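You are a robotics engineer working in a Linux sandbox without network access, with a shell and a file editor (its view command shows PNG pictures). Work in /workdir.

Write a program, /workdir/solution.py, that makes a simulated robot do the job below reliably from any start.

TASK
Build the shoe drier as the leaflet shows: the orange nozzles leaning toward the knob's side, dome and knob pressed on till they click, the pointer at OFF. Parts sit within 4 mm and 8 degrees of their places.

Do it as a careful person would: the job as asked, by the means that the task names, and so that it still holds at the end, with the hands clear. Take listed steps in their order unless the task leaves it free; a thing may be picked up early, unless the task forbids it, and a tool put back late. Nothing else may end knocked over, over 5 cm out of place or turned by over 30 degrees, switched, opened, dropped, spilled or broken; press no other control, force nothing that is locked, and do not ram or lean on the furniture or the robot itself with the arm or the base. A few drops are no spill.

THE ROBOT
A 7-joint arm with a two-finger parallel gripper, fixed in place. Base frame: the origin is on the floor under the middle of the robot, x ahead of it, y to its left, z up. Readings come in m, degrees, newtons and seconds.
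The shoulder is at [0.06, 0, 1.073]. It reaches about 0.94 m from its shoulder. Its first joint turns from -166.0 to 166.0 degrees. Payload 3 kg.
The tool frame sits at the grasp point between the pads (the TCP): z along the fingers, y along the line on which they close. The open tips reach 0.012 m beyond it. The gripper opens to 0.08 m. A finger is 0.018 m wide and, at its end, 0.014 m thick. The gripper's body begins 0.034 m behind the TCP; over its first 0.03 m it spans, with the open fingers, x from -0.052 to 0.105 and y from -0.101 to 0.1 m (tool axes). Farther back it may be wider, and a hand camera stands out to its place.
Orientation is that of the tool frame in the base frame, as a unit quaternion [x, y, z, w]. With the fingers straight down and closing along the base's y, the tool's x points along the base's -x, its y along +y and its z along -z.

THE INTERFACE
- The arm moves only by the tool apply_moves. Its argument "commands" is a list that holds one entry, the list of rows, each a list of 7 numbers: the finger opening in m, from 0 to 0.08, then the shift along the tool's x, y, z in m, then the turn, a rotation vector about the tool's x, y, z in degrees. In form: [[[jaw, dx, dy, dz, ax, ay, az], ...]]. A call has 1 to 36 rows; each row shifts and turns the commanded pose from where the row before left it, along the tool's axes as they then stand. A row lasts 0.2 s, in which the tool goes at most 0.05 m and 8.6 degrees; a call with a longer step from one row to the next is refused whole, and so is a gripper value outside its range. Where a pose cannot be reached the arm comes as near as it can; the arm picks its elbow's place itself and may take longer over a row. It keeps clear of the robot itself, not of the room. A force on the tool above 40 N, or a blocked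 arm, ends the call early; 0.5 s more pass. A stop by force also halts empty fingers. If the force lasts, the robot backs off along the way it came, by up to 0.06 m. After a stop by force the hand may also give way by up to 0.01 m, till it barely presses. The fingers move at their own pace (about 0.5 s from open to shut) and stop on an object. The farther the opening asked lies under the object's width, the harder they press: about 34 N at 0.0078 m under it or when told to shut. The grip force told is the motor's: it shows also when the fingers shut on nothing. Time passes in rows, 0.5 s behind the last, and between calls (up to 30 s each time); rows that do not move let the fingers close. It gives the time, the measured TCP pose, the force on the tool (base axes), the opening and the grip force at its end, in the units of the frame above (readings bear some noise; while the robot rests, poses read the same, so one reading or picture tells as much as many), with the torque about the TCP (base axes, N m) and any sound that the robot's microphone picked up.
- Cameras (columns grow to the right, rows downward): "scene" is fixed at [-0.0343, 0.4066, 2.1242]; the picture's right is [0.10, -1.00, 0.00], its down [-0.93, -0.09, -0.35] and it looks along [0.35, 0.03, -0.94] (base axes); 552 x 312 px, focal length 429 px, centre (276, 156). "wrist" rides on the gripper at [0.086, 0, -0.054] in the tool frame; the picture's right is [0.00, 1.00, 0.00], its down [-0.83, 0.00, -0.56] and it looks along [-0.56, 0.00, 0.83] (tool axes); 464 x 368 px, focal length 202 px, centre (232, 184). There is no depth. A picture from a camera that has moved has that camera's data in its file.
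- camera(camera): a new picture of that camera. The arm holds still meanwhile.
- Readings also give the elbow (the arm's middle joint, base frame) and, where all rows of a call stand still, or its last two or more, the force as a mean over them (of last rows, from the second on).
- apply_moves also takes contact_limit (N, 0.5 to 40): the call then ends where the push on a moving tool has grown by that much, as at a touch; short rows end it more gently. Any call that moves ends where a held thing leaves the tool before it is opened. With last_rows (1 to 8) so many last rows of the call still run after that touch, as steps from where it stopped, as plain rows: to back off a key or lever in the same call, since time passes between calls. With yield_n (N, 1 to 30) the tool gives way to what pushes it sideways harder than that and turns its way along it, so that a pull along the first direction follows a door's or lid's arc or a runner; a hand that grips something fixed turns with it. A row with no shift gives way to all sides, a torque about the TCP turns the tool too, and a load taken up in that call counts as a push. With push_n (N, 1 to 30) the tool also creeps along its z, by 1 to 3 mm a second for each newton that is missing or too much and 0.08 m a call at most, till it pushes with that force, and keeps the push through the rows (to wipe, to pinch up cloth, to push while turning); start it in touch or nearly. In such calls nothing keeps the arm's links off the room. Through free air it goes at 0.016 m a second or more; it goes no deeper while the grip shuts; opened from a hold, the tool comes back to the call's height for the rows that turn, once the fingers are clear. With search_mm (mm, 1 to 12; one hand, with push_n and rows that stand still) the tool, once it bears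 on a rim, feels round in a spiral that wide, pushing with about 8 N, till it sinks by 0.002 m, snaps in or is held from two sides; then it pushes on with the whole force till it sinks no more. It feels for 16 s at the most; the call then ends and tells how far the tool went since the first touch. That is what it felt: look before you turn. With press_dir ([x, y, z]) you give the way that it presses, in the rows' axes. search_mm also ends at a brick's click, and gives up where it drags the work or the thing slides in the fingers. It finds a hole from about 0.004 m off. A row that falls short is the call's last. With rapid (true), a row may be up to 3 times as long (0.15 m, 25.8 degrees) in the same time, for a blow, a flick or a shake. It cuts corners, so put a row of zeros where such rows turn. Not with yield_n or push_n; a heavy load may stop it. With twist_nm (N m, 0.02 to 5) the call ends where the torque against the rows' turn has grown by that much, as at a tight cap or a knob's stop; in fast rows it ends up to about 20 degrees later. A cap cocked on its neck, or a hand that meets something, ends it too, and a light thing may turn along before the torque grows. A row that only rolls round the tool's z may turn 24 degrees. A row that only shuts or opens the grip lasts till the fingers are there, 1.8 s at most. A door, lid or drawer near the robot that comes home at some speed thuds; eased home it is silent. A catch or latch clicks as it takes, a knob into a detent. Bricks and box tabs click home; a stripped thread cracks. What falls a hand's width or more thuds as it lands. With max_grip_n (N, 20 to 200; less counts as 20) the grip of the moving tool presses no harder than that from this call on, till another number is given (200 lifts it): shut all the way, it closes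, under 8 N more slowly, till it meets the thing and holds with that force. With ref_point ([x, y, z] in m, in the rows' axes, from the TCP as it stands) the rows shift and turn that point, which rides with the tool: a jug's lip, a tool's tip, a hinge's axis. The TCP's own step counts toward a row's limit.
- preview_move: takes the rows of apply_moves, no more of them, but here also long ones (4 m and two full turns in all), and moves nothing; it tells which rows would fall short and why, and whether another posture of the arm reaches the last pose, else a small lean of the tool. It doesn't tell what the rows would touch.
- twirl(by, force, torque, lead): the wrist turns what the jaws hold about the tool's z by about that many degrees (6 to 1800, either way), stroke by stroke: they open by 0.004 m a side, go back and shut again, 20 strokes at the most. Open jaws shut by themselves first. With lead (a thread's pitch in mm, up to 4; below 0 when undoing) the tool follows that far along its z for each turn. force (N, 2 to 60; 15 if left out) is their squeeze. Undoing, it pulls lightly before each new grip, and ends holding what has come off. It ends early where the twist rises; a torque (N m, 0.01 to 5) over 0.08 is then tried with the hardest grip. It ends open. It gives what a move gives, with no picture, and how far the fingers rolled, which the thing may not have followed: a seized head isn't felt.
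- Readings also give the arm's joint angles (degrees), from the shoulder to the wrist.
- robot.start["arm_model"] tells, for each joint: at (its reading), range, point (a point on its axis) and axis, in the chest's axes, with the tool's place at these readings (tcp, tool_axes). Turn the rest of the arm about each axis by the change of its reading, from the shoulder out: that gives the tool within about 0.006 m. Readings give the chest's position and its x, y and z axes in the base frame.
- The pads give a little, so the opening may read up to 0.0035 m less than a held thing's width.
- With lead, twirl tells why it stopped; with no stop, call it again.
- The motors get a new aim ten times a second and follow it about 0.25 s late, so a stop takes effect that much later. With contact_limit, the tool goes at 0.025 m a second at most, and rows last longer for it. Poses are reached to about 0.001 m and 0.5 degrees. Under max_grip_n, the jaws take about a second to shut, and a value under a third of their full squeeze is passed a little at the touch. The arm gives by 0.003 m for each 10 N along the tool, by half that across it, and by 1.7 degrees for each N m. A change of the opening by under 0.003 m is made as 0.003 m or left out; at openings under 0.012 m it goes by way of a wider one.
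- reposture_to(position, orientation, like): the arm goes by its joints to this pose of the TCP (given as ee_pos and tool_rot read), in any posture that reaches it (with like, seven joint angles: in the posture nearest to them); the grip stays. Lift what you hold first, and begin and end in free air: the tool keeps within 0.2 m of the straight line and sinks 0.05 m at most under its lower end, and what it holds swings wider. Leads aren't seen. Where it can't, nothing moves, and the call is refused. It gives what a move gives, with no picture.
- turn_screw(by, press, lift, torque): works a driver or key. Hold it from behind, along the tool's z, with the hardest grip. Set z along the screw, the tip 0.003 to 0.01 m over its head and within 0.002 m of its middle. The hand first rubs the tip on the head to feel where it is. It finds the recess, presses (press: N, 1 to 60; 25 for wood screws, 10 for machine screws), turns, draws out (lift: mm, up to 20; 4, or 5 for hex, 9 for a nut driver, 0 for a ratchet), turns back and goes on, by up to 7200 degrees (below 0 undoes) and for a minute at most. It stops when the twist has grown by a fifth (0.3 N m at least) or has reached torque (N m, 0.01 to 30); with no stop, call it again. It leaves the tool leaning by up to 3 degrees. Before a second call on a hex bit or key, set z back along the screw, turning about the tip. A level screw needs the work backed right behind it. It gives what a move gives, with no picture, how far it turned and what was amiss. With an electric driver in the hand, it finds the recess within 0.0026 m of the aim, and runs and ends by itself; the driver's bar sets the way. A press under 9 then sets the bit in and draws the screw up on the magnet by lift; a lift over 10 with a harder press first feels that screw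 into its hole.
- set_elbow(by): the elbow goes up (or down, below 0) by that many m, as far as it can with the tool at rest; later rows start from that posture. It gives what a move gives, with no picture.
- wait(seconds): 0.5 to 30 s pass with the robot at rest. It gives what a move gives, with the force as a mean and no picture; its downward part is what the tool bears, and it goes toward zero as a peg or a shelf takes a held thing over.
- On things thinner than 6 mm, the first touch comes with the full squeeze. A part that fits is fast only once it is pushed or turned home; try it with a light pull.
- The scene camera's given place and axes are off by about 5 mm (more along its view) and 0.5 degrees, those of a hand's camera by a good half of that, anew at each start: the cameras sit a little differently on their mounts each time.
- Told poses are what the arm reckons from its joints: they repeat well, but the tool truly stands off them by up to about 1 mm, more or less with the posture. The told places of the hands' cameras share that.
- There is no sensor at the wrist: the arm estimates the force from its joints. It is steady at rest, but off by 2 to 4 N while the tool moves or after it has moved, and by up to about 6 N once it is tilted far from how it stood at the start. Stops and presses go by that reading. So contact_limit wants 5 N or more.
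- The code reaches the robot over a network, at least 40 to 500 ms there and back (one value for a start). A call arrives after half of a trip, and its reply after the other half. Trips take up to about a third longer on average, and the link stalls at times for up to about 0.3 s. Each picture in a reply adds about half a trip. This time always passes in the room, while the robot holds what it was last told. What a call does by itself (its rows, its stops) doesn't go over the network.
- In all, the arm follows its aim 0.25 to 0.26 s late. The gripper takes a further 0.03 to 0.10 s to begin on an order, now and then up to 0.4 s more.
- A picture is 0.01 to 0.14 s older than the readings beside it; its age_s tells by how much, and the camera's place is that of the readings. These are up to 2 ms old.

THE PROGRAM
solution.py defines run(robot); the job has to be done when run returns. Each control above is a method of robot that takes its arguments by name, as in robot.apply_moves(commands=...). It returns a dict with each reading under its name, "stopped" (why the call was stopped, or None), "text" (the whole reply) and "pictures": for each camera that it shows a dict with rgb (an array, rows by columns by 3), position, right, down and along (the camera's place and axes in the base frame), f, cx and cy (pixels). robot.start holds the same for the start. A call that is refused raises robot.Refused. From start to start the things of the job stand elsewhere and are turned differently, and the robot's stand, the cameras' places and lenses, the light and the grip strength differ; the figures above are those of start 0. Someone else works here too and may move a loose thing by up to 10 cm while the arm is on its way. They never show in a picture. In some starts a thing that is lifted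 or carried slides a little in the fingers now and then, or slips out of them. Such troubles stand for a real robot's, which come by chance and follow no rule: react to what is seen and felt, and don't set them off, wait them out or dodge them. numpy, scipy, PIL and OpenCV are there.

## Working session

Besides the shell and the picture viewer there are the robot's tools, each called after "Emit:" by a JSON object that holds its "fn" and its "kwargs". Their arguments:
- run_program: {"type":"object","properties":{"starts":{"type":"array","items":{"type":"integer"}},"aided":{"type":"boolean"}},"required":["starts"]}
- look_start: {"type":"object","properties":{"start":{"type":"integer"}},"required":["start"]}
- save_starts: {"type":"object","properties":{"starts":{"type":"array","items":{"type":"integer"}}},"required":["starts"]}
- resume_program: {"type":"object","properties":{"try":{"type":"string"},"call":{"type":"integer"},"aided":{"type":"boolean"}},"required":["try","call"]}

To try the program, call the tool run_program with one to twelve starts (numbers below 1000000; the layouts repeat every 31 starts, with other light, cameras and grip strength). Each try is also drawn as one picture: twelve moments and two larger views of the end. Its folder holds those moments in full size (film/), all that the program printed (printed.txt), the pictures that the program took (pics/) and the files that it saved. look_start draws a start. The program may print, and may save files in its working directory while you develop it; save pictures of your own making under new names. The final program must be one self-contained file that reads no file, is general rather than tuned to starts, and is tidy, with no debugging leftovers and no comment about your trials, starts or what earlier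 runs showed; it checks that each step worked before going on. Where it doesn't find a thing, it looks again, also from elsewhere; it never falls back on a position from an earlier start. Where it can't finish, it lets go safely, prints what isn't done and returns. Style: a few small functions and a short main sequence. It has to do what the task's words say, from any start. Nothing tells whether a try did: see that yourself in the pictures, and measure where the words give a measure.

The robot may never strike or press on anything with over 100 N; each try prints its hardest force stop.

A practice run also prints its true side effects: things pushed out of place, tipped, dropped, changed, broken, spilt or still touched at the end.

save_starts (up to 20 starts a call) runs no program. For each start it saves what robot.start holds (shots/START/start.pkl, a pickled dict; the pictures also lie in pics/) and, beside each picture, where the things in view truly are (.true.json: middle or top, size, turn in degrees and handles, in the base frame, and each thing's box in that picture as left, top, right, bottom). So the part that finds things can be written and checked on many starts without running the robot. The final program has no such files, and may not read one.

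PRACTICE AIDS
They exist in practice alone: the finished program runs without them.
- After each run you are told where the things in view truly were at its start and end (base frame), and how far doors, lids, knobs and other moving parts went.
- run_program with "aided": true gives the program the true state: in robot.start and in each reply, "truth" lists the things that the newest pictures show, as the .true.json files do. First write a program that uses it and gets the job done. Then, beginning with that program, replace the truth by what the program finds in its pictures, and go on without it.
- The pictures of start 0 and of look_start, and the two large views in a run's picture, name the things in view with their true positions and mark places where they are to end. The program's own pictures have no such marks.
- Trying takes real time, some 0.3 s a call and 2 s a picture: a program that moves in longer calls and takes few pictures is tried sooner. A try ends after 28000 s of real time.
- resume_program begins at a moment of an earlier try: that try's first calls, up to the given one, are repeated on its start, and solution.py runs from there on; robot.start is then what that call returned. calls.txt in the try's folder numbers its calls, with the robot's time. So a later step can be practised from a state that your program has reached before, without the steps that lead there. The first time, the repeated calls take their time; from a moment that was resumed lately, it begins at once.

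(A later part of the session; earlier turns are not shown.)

View /workdir/v/a.png

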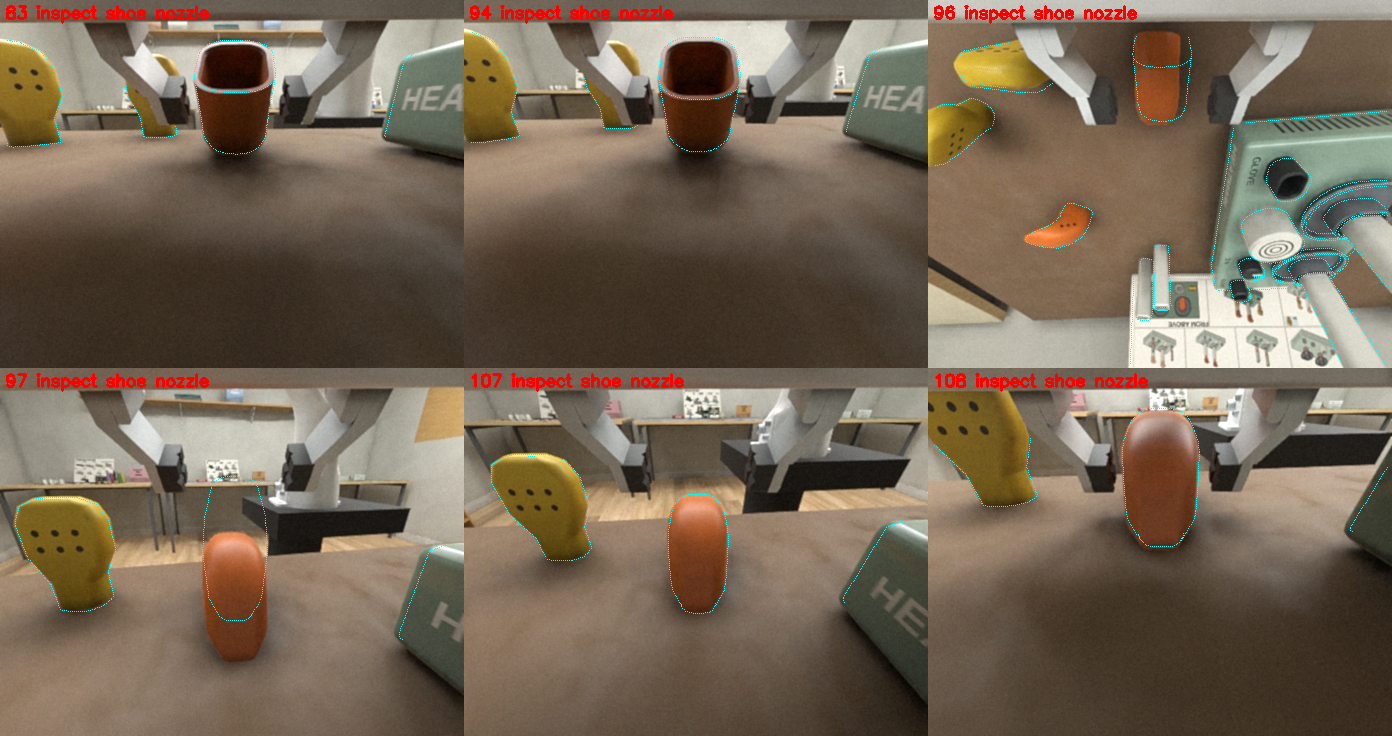

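```bash
cd /workdir && wc -l src/*.py && cat src/a_shapes.py src/b_vision.py
```

```text
  245 src/a_shapes.py
  236 src/b_vision.py
  200 src/c_find.py
  368 src/d_plan.py
   92 src/dev_suffix.py
  118 src/e_hand.py
  282 src/f_task.py
 1541 total
"""Builds the shoe drier.

The wrist camera surveys the table, and models of the parts are fitted to the edges in its
pictures. Each part is then gripped, measured in the hand, set on its seat and checked.
Lengths are in metres and angles in degrees, unless a name or a comment says otherwise.
"""
import functools
import itertools
from dataclasses import dataclass, replace

import cv2
import numpy as np
from scipy import ndimage
from scipy.spatial import Delaunay, cKDTree
from scipy.spatial.transform import Rotation

TABLE = 0.74
SHOULDER = np.array([0.06, 0.0, 1.073])
UP = np.array([0.0, 0.0, 1.0])


class Trouble(Exception):
    """A step did not go as planned."""


# ---------------------------------------------------------------- poses

def unit(v):
    return v / (np.linalg.norm(v, axis=-1, keepdims=True) + 1e-30)


def dot(a, b):
    return np.sum(a * b, axis=-1)


def cross2(a, b):
    return a[..., 0] * b[..., 1] - a[..., 1] * b[..., 0]


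def frame(position=(0, 0, 0), turn=(0, 0, 0)):
    """A 4 x 4 pose from a position and a rotation vector."""
    pose = np.eye(4)
    pose[:3, :3] = Rotation.from_rotvec(np.radians(turn)).as_matrix()
    pose[:3, 3] = position
    return pose


def upright(x, y, z, yaw=0.0):
    return frame((x, y, z), (0, 0, yaw))


def inverse(pose):
    return np.linalg.inv(pose)


def carry(pose, points):
    return points @ pose[:3, :3].T + pose[:3, 3]


def raised(pose, height):
    return frame(height * UP) @ pose


def turn_of(pose):
    return np.degrees(Rotation.from_matrix(pose[:3, :3]).as_rotvec())


def yaw_of(pose):
    return np.degrees(np.arctan2(pose[1, 0], pose[0, 0]))


def close(pose, other, distance, angle):
    step = inverse(pose) @ other
    return np.linalg.norm(step[:3, 3]) < distance and np.linalg.norm(turn_of(step)) < angle


def bearing_of(point):
    return np.degrees(np.arctan2(point[..., 1] - SHOULDER[1], point[..., 0] - SHOULDER[0]))


def reach_of(point):
    return np.linalg.norm((point - SHOULDER)[..., :2], axis=-1)


def around_robot(bearing, reach, height):
    return carry(upright(*SHOULDER[:2], height, bearing), np.array([reach, 0, 0]))


def tool_pose(position, heading, lean=0.0):
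    """The tool with its camera facing the heading and its fingers leaning that way."""
    return upright(*position, heading) @ frame(turn=(0, 180 - lean, 0))


# ---------------------------------------------------------------- shapes
# A shape is a set of lofts through rounded rectangles, in millimetres:
# (height, half length, half width, corner radius, centre x, centre y).

def rings(section, profile, at=(0, 0)):
    """The section, grown by each (height, offset) of the profile."""
    return [(z, *np.add(section, grow), *at) for z, grow in profile]


def solid(loft):
    def cap(ring):
        return (ring[0], *np.multiply(ring[1:4], 0.01), *ring[4:])
    return [cap(loft[0]), *loft, cap(loft[-1])]


def hollow(loft):
    return [*loft, loft[0]]


def puck(radius, height, foot, top, at=(0, 0), z=0):
    profile = [(z, -foot), (z + foot, 0), (z + height - top, 0), (z + height, -top)]
    return solid(rings([radius] * 3, profile, at))


def tube(section, height, wall, bevel, at=(0, 0), z=0):
    profile = [(z, -bevel), (z + bevel, 0), (z + height - bevel, 0), (z + height, -bevel),
               (z + height, -wall), (z, -wall)]
    return hollow(rings(section, profile, at))


def socket(section, height, at):
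    return solid(rings(section, [(55, 0), (54.5 + height, 0), (55 + height, -0.5)], at))


def nozzle(*sections):
    return solid([(z, a, b, r, 0, y) for z, a, b, r, y in sections])


class Shape:
    """A triangle mesh with its edges, and points spread over its surface."""

    def __init__(self, *lofts, facets=5):
        around = 4 * facets + 4
        angle = np.concatenate([np.linspace(k, k + 1, facets + 1) for k in range(4)]) * np.pi / 2
        corner = np.repeat([(1, 1), (-1, 1), (-1, -1), (1, -1)], facets + 1, axis=0)
        vertices, faces = [], []
        for loft in lofts:
            first, bands = around * len(vertices), len(loft) - 1
            closed = loft[0] == loft[-1]
            for z, a, b, r, x, y in loft[:bands + (not closed)]:
                r = min(r, 0.999 * a, 0.999 * b)
                xy = corner * (a - r, b - r) + r * np.c_[np.cos(angle), np.sin(angle)] + (x, y)
                vertices.append(np.c_[xy, np.full(around, z)] / 1000)
            band, i = np.divmod(np.arange(bands * around), around)
            low, high, j = band * around, (band + 1) % (bands + (not closed)) * around, (i + 1) % around
            faces += [first + np.c_[low + i, low + j, high + j], first + np.c_[low + i, high + j, high + i]]
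        self.vertices, self.faces = np.vstack(vertices), np.vstack(faces)
        owner = {(f[k - 1], f[k]): n for n, f in enumerate(self.faces.tolist()) for k in range(3)}
        self.edges = np.array([(a, b, n, owner[b, a]) for (a, b), n in owner.items() if (b, a) in owner])
        p, q, r = self.vertices[self.faces.T]
        normal = unit(np.cross(q - p, r - p))
        a, b, left, right = self.edges.T
        self.creases = (dot(normal[left], normal[right]) < 0.64) & (a < b)
        self.skin = self.spread(0.005)

    def spread(self, spacing):
        points = []
        for p, q, r in self.vertices[self.faces]:
            s, t = np.meshgrid(*(np.linspace(0, 1, 2 + int(np.linalg.norm(e) / spacing)) for e in (q - p, r - q)))
            points.append(p + s.reshape(-1, 1) * (q - p + t.reshape(-1, 1) * (r - q)))
        points = np.vstack(points)
        return points[np.unique(np.round(points / spacing), axis=0, return_index=True)[1]]


BIG_SOCKETS = [(-60, 34), (60, 34)]
GLOVE_SOCKETS = [(-120, -55), (120, -55)]
RING, SHAFT = (-45, -52), (45, -52)

SHAPES = {
    "base": Shape(solid(rings((149.5, 89.5, 5), [(8, 0), (51.2, 0), (55, -3.8)])),
                  *(socket((16.4, 20.4, 12.3), 23.5, at) for at in BIG_SOCKETS),
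                  *(socket((15.4, 12.4, 10.4), 23, at) for at in GLOVE_SOCKETS),
                  tube([22.4] * 3, 12, 3.9, 0.5, RING, 55),
                  puck(6.9, 1.5, 0.1, 0.1, SHAFT, 55), puck(2.7, 11.4, 0.1, 0.1, SHAFT, 55)),
    "plug": Shape(puck(17.95, 31.1, 1.5, 1.6), facets=8),
    "dome": Shape(puck(26.05, 37.3, 0.3, 3.3), facets=8),
    "knob": Shape(puck(15, 20, 0.2, 1.7), solid(rings((1.35, 6.3, 0.1), [(20, 0), (20.1, 0)], (0, 7.1))), facets=8),
    "collar": Shape(hollow(rings((16.9, 20.9, 12.6), [(0, 0), (0, 25.1), (8.4, 28), (8.4, 24.9), (2.6, 21.9),
                                                      (2.6, 3.2), (22, 3.2), (22, 0)]))),
    "long duct": Shape(tube((13, 17, 8.4), 159.6, 2.7, 1.3)),
    "short duct": Shape(tube((12.1, 9, 7), 99.6, 2.7, 1.3)),
    "shoe nozzle": Shape(nozzle((0, 16.4, 20.6, 12.8, 0), (21.3, 16.4, 20.6, 12.8, 0), (32.2, 17.1, 21.2, 13.1, -2.4),
                                (45.4, 17.4, 21.4, 14.9, -10.4), (55.8, 15.1, 19.2, 10.9, -21),
                                (61.5, 9.4, 12.5, 6, -31.3))),
    "glove nozzle": Shape(nozzle((0, 15.6, 12.5, 10.6, 0), (18.1, 15.6, 12.5, 10.6, 0), (29.1, 21.7, 10.8, 8.8, 0),
                                 (35.4, 25, 10, 7.6, 0), (55.7, 25, 10, 8.2, 0), (65.3, 20, 7.9, 6.6, 0),
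                                 (69.3, 10.2, 4.6, 2.6, 0))),
    "leaflet": Shape(solid([(0, 210, 96.5, 1, 0, 0), (265, 210, 2, 1, 0, 52)]), facets=1),
}


@dataclass(eq=False)
class Thing:
    kind: str
    pose: np.ndarray
    seat: object = None

    @property
    def shape(self):
        return SHAPES[self.kind]

    @property
    def corners(self):
        return carry(self.pose, self.shape.vertices)

    @property
    def middle(self):
        return carry(self.pose, (self.shape.vertices.min(axis=0) + self.shape.vertices.max(axis=0)) / 2)

    @property
    def fallen(self):
        return self.pose[2, 2] < 0.7

    def spun(self, yaw):
        """Its pose after a turn about the vertical through its middle."""
        return upright(*self.middle, yaw) @ frame(-self.middle) @ self.pose

    def resting(self, place):
        """Its pose after a shift that brings its middle over the place, and its lowest point down to it."""
        return frame(place - np.r_[self.middle[:2], self.corners[:, 2].min()]) @ self.pose


def without(things, thing):
    return [other for other in things if other is not thing]


@dataclass(eq=False)
class Seat:
    kind: str
    place: np.ndarray  # in the base's frame


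LEAFLET_STEPS = [("plug", [RING], 55), ("dome", [RING], 55), ("knob", [SHAFT], 57), ("collar", BIG_SOCKETS, 55),
                 ("long duct", BIG_SOCKETS, 55), ("shoe nozzle", BIG_SOCKETS, 193.4),
                 ("short duct", GLOVE_SOCKETS, 55), ("glove nozzle", GLOVE_SOCKETS, 137)]
SEATS = [Seat(kind, frame(np.r_[at, height] / 1000)) for kind, places, height in LEAFLET_STEPS for at in places]


def assembly(pose, seats):
    """The base at this pose, followed by the parts on these seats."""
    return [Thing("base", pose)] + [Thing(seat.kind, pose @ seat.place, seat) for seat in seats]


# ---------------------------------------------------------------- pictures
# A colour is told by its log brightness, redness and blueness against the table's:
# their means, their spreads, and how redness follows brightness and blueness both.

COLOURS = {
    "wood": ((0.1, 0.0, 0.0), (0.45, 0.028, 0.035), (-0.04, 0.03, -0.6)),
    "green": ((0.4, -0.32, 0.1), (0.3, 0.022, 0.022), (0.0, 0.06, 0.2)),
    "white": ((0.5, -0.16, 0.14), (0.35, 0.025, 0.025), (-0.05, 0.09, -0.7)),
    "grey": ((-0.3, -0.22, 0.2), (0.45, 0.028, 0.028), (0.0, 0.02, -0.2)),
    "cedar": ((0.05, 0.22, -0.11), (0.35, 0.047, 0.036), (-0.11, 0.16, -0.85)),
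    "orange": ((0.0, 0.42, -0.49), (0.35, 0.05, 0.08), (-0.16, 0.28, -2.0)),
    "yellow": ((0.3, 0.0, -0.85), (0.35, 0.035, 0.16), (-0.14, 0.34, -2.2)),
}
WOOD, GREEN, WHITE, GREY, CEDAR, ORANGE, YELLOW = np.eye(len(COLOURS), dtype=np.float32)
COLOUR_OF = {"base": GREEN, "plug": CEDAR, "dome": WHITE + GREY, "knob": GREY, "collar": GREY,
             "long duct": WHITE + GREY, "short duct": WHITE + GREY, "shoe nozzle": ORANGE, "glove nozzle": YELLOW,
             "leaflet": 1 - WOOD}
FINGER = [(0.009, -0.001, 0.014, 0.010), (0.009, -0.001, 0.016, -0.009), (0.011, 0.009, 0.027, -0.022),
          (0.011, 0.008, 0.027, -0.045)]


def log_colour(rgb):
    log = np.log(rgb + 8.0)
    return np.stack([log[..., 1], log[..., 0] - log[..., 1], log[..., 2] - log[..., 1]], axis=-1)


def sample(image, pixels):
    """The image between its pixels; zero outside it."""
    flat = np.float32(pixels).reshape(-1, 2)
    grid = np.resize(flat, (len(flat) // 1024 + 1, 1024, 2))
    values = cv2.remap(image, grid, None, cv2.INTER_LINEAR).reshape(-1, *image.shape[2:])
    return values[:len(flat)].reshape(*np.shape(pixels)[:-1], *image.shape[2:])


class Camera:
    """What is learnt about a camera: how it truly sits on its mount, and the table's colour in it."""

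    def __init__(self):
        self.offset = np.eye(4)
        self.table_colour = None


class View:
    """A picture with its camera's pose and, for the wrist camera, the tool's pose and opening."""

    def __init__(self, picture, camera, tool=None, opening=None):
        self.rgb, self.camera, self.tool, self.opening = np.float32(picture["rgb"]), camera, tool, opening
        self.mount = frame(picture["position"])
        self.mount[:3, :3] = np.transpose([picture["right"], picture["down"], picture["along"]])
        self.focal, self.centre = picture["f"], np.array([picture["cx"], picture["cy"]]) - 0.5

    @property
    def pose(self):
        return self.mount @ self.camera.offset

    def project(self, points):
        local = carry(inverse(self.pose), points)
        depth = local[..., 2]
        return self.focal * local[..., :2] / np.maximum(depth, 1e-3)[..., None] + self.centre, depth

    def refresh(self):
        """Forgets what was worked out with an earlier offset of the camera."""
        for name in ("usable", "shares"):
            vars(self).pop(name, None)

    def usable(self):
        """The pixels that the hand does not cover."""
        mask = np.pad(np.ones(np.subtract(self.rgb.shape[:2], 6), np.float32), 3)
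        if self.tool is not None:
            for side, stretch in itertools.product((-1, 1), zip(FINGER, FINGER[1:])):
                corners = [(sign * x, side * (self.opening / 2 + y), z)
                           for x, *ys, z in stretch for y in ys for sign in (-1, 1)]
                pixels = np.int32(np.round(self.project(carry(self.tool, np.array(corners)))[0]))
                cv2.fillConvexPoly(mask, cv2.convexHull(pixels), 0)
            mask[int(self.project(carry(self.tool, np.array([0.021, 0, -0.034])))[0][1]) - 6:] = 0
        return cv2.erode(mask, np.ones((5, 5)))

    def shares(self):
        """For each pixel, the chance of each of the colours."""
        seen = log_colour(cv2.GaussianBlur(self.rgb, (0, 0), 0.6)) - self.camera.table_colour
        odds = []
        for mean, spread, slope in COLOURS.values():
            light, red, blue = np.moveaxis(seen - mean, -1, 0)
            red = red - slope[0] * light
            blue = blue - slope[1] * light - slope[2] * red
            distance = (light / spread[0]) ** 2 + (red / spread[1]) ** 2 + (blue / spread[2]) ** 2
            odds.append((1 + distance / 6) ** -4.5 / np.prod(spread))
        return np.float32(np.stack(odds, axis=-1) * (self.usable / (sum(odds) + 1))[..., None])


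def table_colour(views, points):
    """The commonest colour at these points of the table."""
    seen = []
    for view in views:
        pixels = view.project(points)[0]
        seen.append(log_colour(sample(view.rgb, pixels)[sample(view.usable, pixels) > 0.9]))
    seen = np.vstack(seen)
    colour = np.median(seen, axis=0)
    for _ in range(5):
        colour = np.median(seen[np.linalg.norm((seen - colour) * (0.2, 1, 1), axis=1) < 0.1], axis=0)
    return colour


# ---------------------------------------------------------------- fitting shapes to edges
# A slack tells how far a thing may be from its expected pose: three shifts and three turns.

ON_TABLE = (0.02, 0.02, 0.0003, 0.05, 0.05, 30)
IN_HAND = (0.0015, 0.0015, 0.0007, 1.5, 1.5, 3)
UNDER_HAND = (0.003, 0.003, 0.0007, 0.2, 0.2, 1)
IN_SOCKET = (0.0003, 0.0003, 0.0005, 1, 1, 2)
ON_SEAT = (0.0007, 0.0007, 0.003, 1, 1, 5)
ON_MOUNT = (0.004, 0.004, 0.004, 0.8, 0.8, 0.8)
FIXED = (1e-9,) * 6
CLOSE_UP = (4, 3, 2, 1.5, 1, 0.7)  # how many pixels away edges are sought, round by round


def facing(thing, view):
    """The projected vertices, their depths, and each face's area: above zero where it faces the camera."""
    pixels, depth = view.project(thing.corners)
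    a, b, c = pixels[thing.shape.faces.T]
    return pixels, depth, cross2(c - a, b - a) * (depth[thing.shape.faces].min(axis=1) > 0.015)


def hidden(view, pixels, depth, things):
    """Which of these projected points lie behind one of the things."""
    behind = np.zeros(len(pixels), bool)
    for thing in things:
        corners, depths, area = facing(thing, view)
        faces, area = thing.shape.faces[area > 1e-3], area[area > 1e-3]
        triangles = corners[faces]
        low, high = triangles.min(axis=1), triangles.max(axis=1)
        near = np.flatnonzero(((pixels >= corners.min(axis=0)) & (pixels <= corners.max(axis=0))).all(axis=1))
        u, v = pixels[near].T[..., None]
        point, face = np.nonzero((u >= low[:, 0]) & (u <= high[:, 0]) & (v >= low[:, 1]) & (v <= high[:, 1]))
        arms = triangles[face] - pixels[near[point], None]
        weights = cross2(np.roll(arms, 1, axis=1), np.roll(arms, -1, axis=1)) / area[face, None]
        nearer = dot(weights, 1 / depths[faces[face]]) * (depth[near[point]] - 0.0015) > 1
        behind[near[point[nearer & (weights >= 0).all(axis=1)]]] = True
    return behind


def outline(thing, view, others):
    """Points on the thing's visible contours and creases, with their outward normals in the picture."""
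    pixels, depth, area = facing(thing, view)
    a, b, left, right = thing.shape.edges.T
    shown = (area[left] > 1e-3) & ((area[right] < 0) | thing.shape.creases)
    a, b = a[shown], b[shown]
    lengths = np.minimum(np.linalg.norm(pixels[b] - pixels[a], axis=1), 1000)
    along = np.arange(1, lengths.sum(), 2.0)
    edge = np.searchsorted(np.cumsum(lengths), along)
    part = 1 - (np.cumsum(lengths)[edge] - along) / lengths[edge]
    a, b = a[edge], b[edge]
    part = part * depth[a] / (part * depth[a] + (1 - part) * depth[b])
    vertices = thing.corners
    points = vertices[a] + part[:, None] * (vertices[b] - vertices[a])
    normals = unit(pixels[b] - pixels[a])[:, ::-1] * (-1, 1)
    pixels, depth = view.project(points)
    keep = np.flatnonzero(sample(view.usable, pixels) > 0.9)
    keep = keep[~hidden(view, pixels[keep] + 0.4 * normals[keep], depth[keep], {thing, *others})]
    return points[keep], normals[keep]


def nearest_edges(view, pixels, normals, width):
    """How far along each normal the picture has an edge, and how clear that edge is (0 to 1)."""
    steps = np.arange(-3 * width - 1.5, 3 * width + 1.6, 0.25)
    line = pixels[:, None] + steps[:, None] * normals[:, None]
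    sideways = normals[:, None, ::-1] * (1, -1)
    profile = np.mean([sample(view.rgb, line + k * sideways) for k in (-1, 0, 1)], axis=0)
    profile = ndimage.gaussian_filter1d(profile ** 1.5 / (3 * profile.mean(axis=1, keepdims=True) + 12), 1.5, axis=1)
    slope, steps = np.linalg.norm(profile[:, 4:] - profile[:, :-4], axis=-1), steps[3:-3]
    before, here, after = slope[:, :-2], slope[:, 1:-1], slope[:, 2:]
    merit = ((here >= after) & (here > before)) * np.sqrt(here) * np.exp(-0.5 * (steps / width) ** 2)
    best = np.arange(len(pixels)), merit.argmax(axis=1)
    bend = np.minimum(before[best] - 2 * here[best] + after[best], -1e-6)
    offsets = steps[best[1]] + np.clip(0.125 * (before[best] - after[best]) / bend, -0.2, 0.2)
    return offsets, here[best] ** 2 / (here[best] ** 2 + 0.5) * (merit[best] > 0)


def motion_rows(points, pulls, axes):
    """How far each point goes along its pull for a small shift and turn in these axes."""
    return np.c_[pulls @ axes[:3, :3], np.radians(np.cross(points - axes[:3, 3], pulls) @ axes[:3, :3])]


def fit(thing, views, others, slack, widths=CLOSE_UP, axes=None, camera_slack=FIXED):
    """Moves the thing (in these axes) and the camera on its mount until the edges in the views are met."""
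    camera = views[0].camera
    axes = frame(thing.pose[:3, 3]) if axes is None else axes
    stiffness = np.diag(np.r_[slack, camera_slack] ** -2.0)
    moved = np.zeros(12)
    for width in widths:
        matrix, pull = stiffness.copy(), -stiffness @ moved
        for view in views:
            points, normals = outline(thing, view, others)
            pixels, depth = view.project(points)
            offsets, weights = nearest_edges(view, pixels, normals, width)
            weights = weights / (1 + (offsets / (0.7 * width)) ** 2) ** 2
            pulls = np.c_[normals * view.focal, -dot(normals, pixels - view.centre)] / depth[:, None]
            pulls = pulls @ view.pose[:3, :3].T
            rows = np.c_[motion_rows(points, pulls, axes), -motion_rows(points, pulls, view.pose)]
            matrix += rows.T @ (rows * weights[:, None])
            pull += rows.T @ (weights * offsets)
        step = np.linalg.solve(matrix, pull)
        moved += step
        thing.pose = axes @ frame(step[:3], step[3:6]) @ inverse(axes) @ thing.pose
        camera.offset = camera.offset @ frame(step[6:9], step[9:])


def agreement(thing, views, others):
    """How well the views show the thing's edges and colour at its pose (0 to 1)."""
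    edges, colours = [], []
    for view in views:
        points, normals = outline(thing, view, others)
        pixels = view.project(points)[0]
        offsets, weights = nearest_edges(view, pixels, normals, 1)
        edges.append(np.sqrt(weights) * np.exp(-0.5 * (offsets / 0.7) ** 2))
        colours.append(sample(view.shares, pixels - 2.5 * normals) @ COLOUR_OF[thing.kind])
    edges, colours = np.concatenate(edges), np.concatenate(colours)
    return edges.sum() / (len(edges) + 15) * min(1.0, 0.1 + 3 * colours.sum() / (len(edges) + 1))



def best_fit(kind, poses, views, others, slack, widths=CLOSE_UP, axes=None):
    """The agreement and the pose of the best of the fits that start from these poses."""
    trials = [Thing(kind, pose) for pose in poses]
    for thing in trials:
        fit(thing, views, others, slack, widths, axes)
    return max(((agreement(thing, views, others), thing.pose) for thing in trials), key=lambda trial: trial[0])


def refuted(thing, views, others):
    """Whether the views ought to show the thing at its pose, but do not."""
    shown = sum(len(outline(thing, view, others)[0]) for view in views)
    return shown > 60 and best_fit(thing.kind, [thing.pose], views, others, ON_SEAT, (2, 1))[0] < 0.38
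```

```bash
cd /workdir && cat src/c_find.py src/e_hand.py
```

```text
# ---------------------------------------------------------------- finding things

CELL = 0.004
LEVELS = np.array([0.005, 0.015, 0.025, 0.038, 0.052, 0.068, 0.09, 0.115, 0.14, 0.158, 0.19])
YAWS = {"plug": [0], "dome": [0], "knob": [0], "shoe nozzle": range(0, 360, 30)}
FALLS = {  # the turns that bring a part into the poses in which it may lie
    "plug": [(0, 90, 0)], "dome": [(0, 90, 0)], "knob": [(0, 90, 0)], "collar": [],
    "long duct": [(0, 90, 0), (90, 0, 0)], "short duct": [(90, 0, 0), (0, 90, 0)], "glove nozzle": [(93.7, 0, 0)],
    "shoe nozzle": [(0, 89, 0), (0, -89, 0), (68, 0, 0), (-143, 0, 0)]}


def table_grid(centre, half, cell=CELL):
    steps = np.arange(-half, half, cell)
    x, y = np.meshgrid(centre[0] + steps, centre[1] + steps, indexing="ij")
    return np.stack([x, y, np.full_like(x, TABLE)], axis=-1)


def footprint(points, grow=0.0):
    """The points' outline from above, grown, as a mask of cells around the origin."""
    half = int((abs(points[:, :2]).max() + max(grow, 0)) / CELL) + 2
    mask = np.ones((8 * half + 4, 8 * half + 4), np.uint8)
    cv2.fillConvexPoly(mask, cv2.convexHull(np.int32(points[:, 1::-1] / CELL * 4 + 4 * half + 2)), 0)
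    distance = cv2.distanceTransform(mask, cv2.DIST_L2, 3) * CELL / 4
    return cv2.resize(np.float32(distance <= grow), None, fx=0.25, fy=0.25, interpolation=cv2.INTER_AREA)


def means(image, points):
    """For each cell, the image's mean under the points and in a band around them."""
    inner, outer = footprint(points, 0.002), footprint(points, 0.02)
    under, both = cv2.filter2D(image, -1, inner), cv2.filter2D(image, -1, outer)
    return under / inner.sum(), (both - under) / (outer.sum() - inner.sum())


def unexplained(view, known):
    """The view's colours without those that the known things account for."""
    shares = view.shares.copy()
    for thing in known:
        pixels, depth = view.project(carry(thing.pose, thing.shape.skin))
        if np.any(depth > 0.03):
            mask = np.zeros(shares.shape[:2], np.uint8)
            cv2.fillConvexPoly(mask, cv2.convexHull(np.int32(np.round(pixels[depth > 0.03]))), 1)
            shares[cv2.dilate(mask, np.ones((5, 5))) > 0] *= 1 - np.maximum(COLOUR_OF[thing.kind], WHITE + GREY)
    return shares


class Votes:
    """The colours that the views agree on above a part of the table, the known things left out."""

    def __init__(self, views, centre, half, known=()):
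        self.views, self.grid = views, table_grid(centre, half)
        pictures, self.levels = [unexplained(view, known) for view in views], []
        for height in LEVELS:
            total = sum(sample(picture, view.project(self.grid + height * UP)[0])
                        for view, picture in zip(views, pictures))
            self.levels.append(total / np.maximum(total.sum(axis=-1, keepdims=True), min(len(views), 2.5)))

    def likeness(self, kind, rest):
        """For each cell, how much the space above it looks like this kind of thing resting so."""
        skin = carry(rest, SHAPES[kind].skin)
        if kind == "leaflet":
            under, around = means(self.levels[0] @ WOOD, skin)
            return around - 4 * under
        top, body, around, above = skin[:, 2].max(), [], [], []
        for height, level in zip(LEVELS, self.levels):
            own = level @ COLOUR_OF[kind]
            section = footprint(skin[abs(skin[:, 2] - min(height, top)) < 0.005])
            if height < top:
                body.append(cv2.filter2D(own - 0.3 * (level @ WOOD), -1, section / section.sum()))
                around.append(own)
            elif top + 0.015 < height < top + 0.06:
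                above.append(cv2.filter2D(own, -1, section / section.sum()))
        beyond = means(np.mean(around, axis=0), skin)[1] + 0.3 * sum(above) / max(len(above), 1)
        return np.mean(body, axis=0) - beyond

    def bare_places(self, things):
        """Places of the table amid the things that show nothing but wood, at a handy reach."""
        wood = ndimage.uniform_filter(self.levels[0] @ WOOD, 15)[::4, ::4]
        grid = self.grid[::4, ::4]
        among = Delaunay(np.vstack([thing.corners[:, :2] for thing in things]))
        return grid[(wood > 0.6) & (among.find_simplex(grid[..., :2]) >= 0) & (abs(reach_of(grid) - 0.57) < 0.16)]

    def guesses(self, kind, rests, known):
        """The likely places of such a thing, best first, each with its likeness and its best poses."""
        scores = np.array([self.likeness(kind, rest) for rest in rests])
        best = scores.max(axis=0)
        cells = np.argwhere((best == ndimage.maximum_filter(best, 7)) & (best > 0.05))
        for i, j in cells[np.argsort(-best[tuple(cells.T)])]:
            if not any(covers(thing, self.grid[i, j], 0.008) for thing in known):
                yield best[i, j], [frame(self.grid[i, j]) @ rests[n] for n in np.argsort(-scores[:, i, j])[:6]]


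def covers(thing, place, margin):
    """Whether the thing stands over this place of the table."""
    hull = cv2.convexHull(np.float32(thing.corners[:, :2]))
    return cv2.pointPolygonTest(hull, (float(place[0]), float(place[1])), True) > -margin


def apart(parts, known):
    """The parts that stand neither in a known thing nor in one that comes before them."""
    kept = []
    for part in parts:
        if not any(covers(other, part.middle, 0.004) for other in known + kept):
            kept.append(part)
    return kept


def standing(yaws):
    return [upright(0, 0, 0, yaw) for yaw in yaws]


def lying(kind, fall):
    pose = Thing(kind, frame(turn=fall)).resting(np.zeros(3))
    return [turned @ pose for turned in standing(range(0, 360, 10))]


def best_views(views, point, count):
    """The nearest views that show this point."""
    def remoteness(view):
        pixel, depth = view.project(point)
        return depth + 10 * (sample(view.usable, pixel[None])[0] < 0.9)
    return sorted(views, key=remoteness)[:count]


def aim_pointer(knob, views):
    """Turns the knob's model to where the views show its white pointer."""
    angles = np.radians(np.arange(0, 360, 5))
    spokes = np.linspace(0.004, 0.011, 8)[:, None, None] * np.c_[-np.sin(angles), np.cos(angles), 0 * angles]
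    light = 0
    for view in views:
        pixels, depth = view.project(carry(knob.pose, spokes + 0.02 * UP))
        light = light + np.mean(sample(view.rgb, pixels).mean(axis=-1) / depth ** 2, axis=0)
    best = ndimage.gaussian_filter1d(light, 2, mode="wrap").argmax()
    knob.pose = knob.pose @ upright(0, 0, 0, np.degrees(angles[best]))


def settle(kind, poses, views, others):
    """The part on the table that fits the views best, starting from these poses, after its agreement with them."""
    trials = [Thing(kind, pose) for pose in poses]
    views = best_views(views, trials[0].middle, 5)
    near = views[0].project(trials[0].middle)[1] < 0.22
    for part in trials:
        fit(part, views, others, ON_TABLE, (6, 4) * int(near) + (3, 2, 1.5))
        if kind == "knob" and not part.fallen:
            aim_pointer(part, views)
        fit(part, views, others, ON_TABLE, (1, 1))
    return max(((agreement(part, views, others), part) for part in trials), key=lambda trial: trial[0])


def find_parts(votes, kind, count, known):
    """Up to so many parts of this kind, besides the known things. Fallen ones are sought where too few stand."""
    trials, sure = [], []
    for rests in [standing(YAWS.get(kind, range(0, 180, 30)))] + [lying(kind, fall) for fall in FALLS[kind]]:
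        if len(sure) < count:
            for likeness, poses in itertools.islice(votes.guesses(kind, rests, known + sure), count - len(sure) + 2):
                score, part = settle(kind, poses, votes.views, known + sure)
                trials.append((score + likeness / 2, score, part))
            sure = apart([part for _, score, part in trials if score > 0.6 and not part.fallen], known)
    return apart([part for merit, _, part in sorted(trials, key=lambda trial: -trial[0]) if merit > 0.4], known)[:count]


def find_base(views, place, seats):
    """The pose of the base near this place, with parts on these seats. Fitting the bare base also tells
    how the camera sits on its mount."""
    camera, offset, trials = views[0].camera, views[0].camera.offset, []
    guesses = Votes(views, place, 0.35).guesses("base", standing(range(0, 180, 4)), [])
    for (_, poses), turn in itertools.product(itertools.islice(guesses, 1), (0, 180)):
        (base, *parts), camera.offset = assembly(poses[0] @ upright(0, 0, 0, turn), seats), offset
        fit(base, views, parts, ON_TABLE, (8, 6, 5) + CLOSE_UP, camera_slack=FIXED if seats else ON_MOUNT)
        things = assembly(base.pose, seats)
        scores = [agreement(thing, views, things) for thing in things]
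        if scores[0] > 0.35:
            trials.append((sum(scores), base.pose, camera.offset))
    _, pose, camera.offset = max(trials, key=lambda trial: trial[0], default=(0, None, offset))
    if pose is None:
        raise Trouble("the drier's base was not found")
    return upright(*pose[:2, 3], TABLE, yaw_of(pose))


def find_leaflet(views, drier):
    """The leaflet's board, which faces the robot from behind the drier; a list of one or none."""
    rests = standing(bearing_of(drier[0].middle) - 90 + np.arange(-36, 37, 3))
    for _, poses in Votes(views, drier[0].middle, 0.6, drier).guesses("leaflet", rests, drier):
        leaflet = Thing("leaflet", poses[0])
        fit(leaflet, views, drier, ON_TABLE, (6, 4, 3, 2, 1))
        return [leaflet]
    return []


def rough_base_place(view):
    """Where a view from high above shows the most green within the arm's reach."""
    grid = table_grid(SHOULDER, 0.9, 0.01)
    pixels = view.project(grid + 0.055 * UP)[0]
    colour = log_colour(sample(view.rgb, pixels))
    seen = (sample(view.usable, pixels) > 0.9) & (abs(reach_of(grid) - 0.65) < 0.25)
    colour -= np.median(colour[seen], axis=0)
    green = seen & (colour[..., 1] < -0.15) & (abs(colour[..., 1] + colour[..., 2] + 0.27) < 0.14)
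    amount = ndimage.uniform_filter(np.float32(green), 17)
    return grid[np.unravel_index(amount.argmax(), amount.shape)]



# ---------------------------------------------------------------- the hand

class Hand:
    """The arm with its gripper and its camera. A part that it holds moves along in the model."""

    def __init__(self, robot):
        self.robot, self.camera = robot, Camera()
        self.opening, self.part, self.grip, self.clicked = 0.08, None, None, False
        self.read(robot.start)

    def read(self, reply):
        self.pose = frame(reply["ee_pos"])
        self.pose[:3, :3] = Rotation.from_quat(reply["tool_rot"]).as_matrix()
        self.joints, self.width, self.stopped = reply["joint angles"], reply["grip_width"], reply["stopped"]
        self.view = None
        self.clicked |= any(sound in str(reply.get("heard")) for sound in ("snap", "click"))
        if self.part:
            self.part.pose = self.pose @ self.grip
            if self.width < 0.008 or "left the tool" in str(self.stopped):
                kind, self.part = self.part.kind, None
                raise Trouble(f"the {kind} slipped out of the fingers")

    def send(self, steps, **options):
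        rows = [[float(value) for value in (self.opening, *step[:3, 3], *turn_of(step))] for step in steps]
        for first in range(0, len(rows), 36):
            self.read(self.robot.apply_moves(commands=[rows[first:first + 36]], **options))
            if self.stopped:
                break

    def line(self, goal, stride):
        """The steps of the straight way to the goal."""
        whole = inverse(self.pose) @ goal
        count = 1 + int(max(np.linalg.norm(whole[:3, 3]) / stride, np.linalg.norm(turn_of(whole)) / 7))
        way = between(self.pose, goal, count)
        return inverse(way[:-1]) @ way[1:]

    def expect_free_way(self):
        if self.stopped:
            raise Trouble("the arm was stopped on its way")

    def move(self, goal):
        """Goes straight to the goal through free air, downward only slowly, and comes to rest."""
        stride = 0.03 if goal[2, 3] > self.pose[2, 3] + 0.05 else 0.011
        self.send([*self.line(goal, stride), frame()])
        self.expect_free_way()

    def rise(self):
        self.move(raised(self.pose, HOVER))

    def turn_joints(self, joints):
        """Turns all joints evenly to these angles; where the arm declines, the tool is led along that way."""
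        way = link_poses(np.linspace(self.joints, joints, 2 + int(abs(joints - self.joints).sum() / 5)))[6]
        try:
            self.read(self.robot.reposture_to(position=way[-1, :3, 3].tolist(), like=joints.tolist(),
                                              orientation=Rotation.from_matrix(way[-1, :3, :3]).as_quat().tolist()))
        except self.robot.Refused:
            self.send([*self.line(way[0], 0.02), *(inverse(way[:-1]) @ way[1:])])
        self.expect_free_way()

    def swing(self, goal):
        end = joints_for(goal[None])[0]
        for joints in np.linspace(self.joints, end, 2 + int(abs(end - self.joints)[:6].max() / 40))[1:]:
            self.turn_joints(joints)

    def travel(self, goal, things):
        """Goes up, over the things and down to the goal. The empty hand keeps above the tallest loose part."""
        balls, height = hand_balls(max(self.width, self.opening)), max(self.pose[2, 3], goal[2, 3])
        if self.part:
            balls = np.vstack([balls, part_balls(self.part, self.grip)])
        else:
            height = max(height, TABLE + 0.2)
        first, last = route(Room(things, self.part), self.pose, goal, balls, height)
        if not close(first, self.pose, 0.002, 1):
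            self.move(first)
        self.swing(last)
        self.move(goal)

    def feel(self, goal, force=7, stride=0.003):
        """Goes toward the goal until something resists with this force; tells whether it did."""
        self.send(self.line(goal, stride), contact_limit=force)
        return bool(self.stopped)

    def bear_down(self, steps, **options):
        self.send(steps, push_n=9, press_dir=(-self.pose[2, :3]).tolist(), **options)

    def wriggle(self):
        """Bears down while twisting and rocking the part a little about its foot, which frees it if it is wedged."""
        turns = [sign * np.array(turn) for turn in ((0, 0, 1), (0.7, 0, 0), (0, 0.7, 0), (0, 0, 1))
                 for sign in (1, 1, -1, -1, -1, -1, 1, 1)]
        self.bear_down([self.grip @ frame(turn=turn) @ inverse(self.grip) for turn in turns])

    def search(self):
        """Feels around for the opening of a seat on whose rim the part rests."""
        self.bear_down([frame()] * 2, search_mm=4)

    def hold(self, part, pose):
        self.part, self.grip, part.pose = part, inverse(self.pose) @ pose, pose

    def clasp(self, part, width):
        """Shuts the fingers on a part of this width."""
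        self.opening = 0
        self.send([frame()] * 2)
        if not 0.65 * width < self.width < width + 0.005:
            raise Trouble(f"the {part.kind} is not rightly between the fingers")
        self.hold(part, part.pose)

    def release(self, opening):
        self.part, self.opening = None, opening
        self.send([frame()] * 3)

    def look(self):
        """The wrist camera's view from where the hand stands."""
        if not self.view:
            picture = self.robot.camera(camera="wrist")["pictures"]["wrist"]
            self.view = View(picture, self.camera, self.pose, self.width)
        return self.view
```

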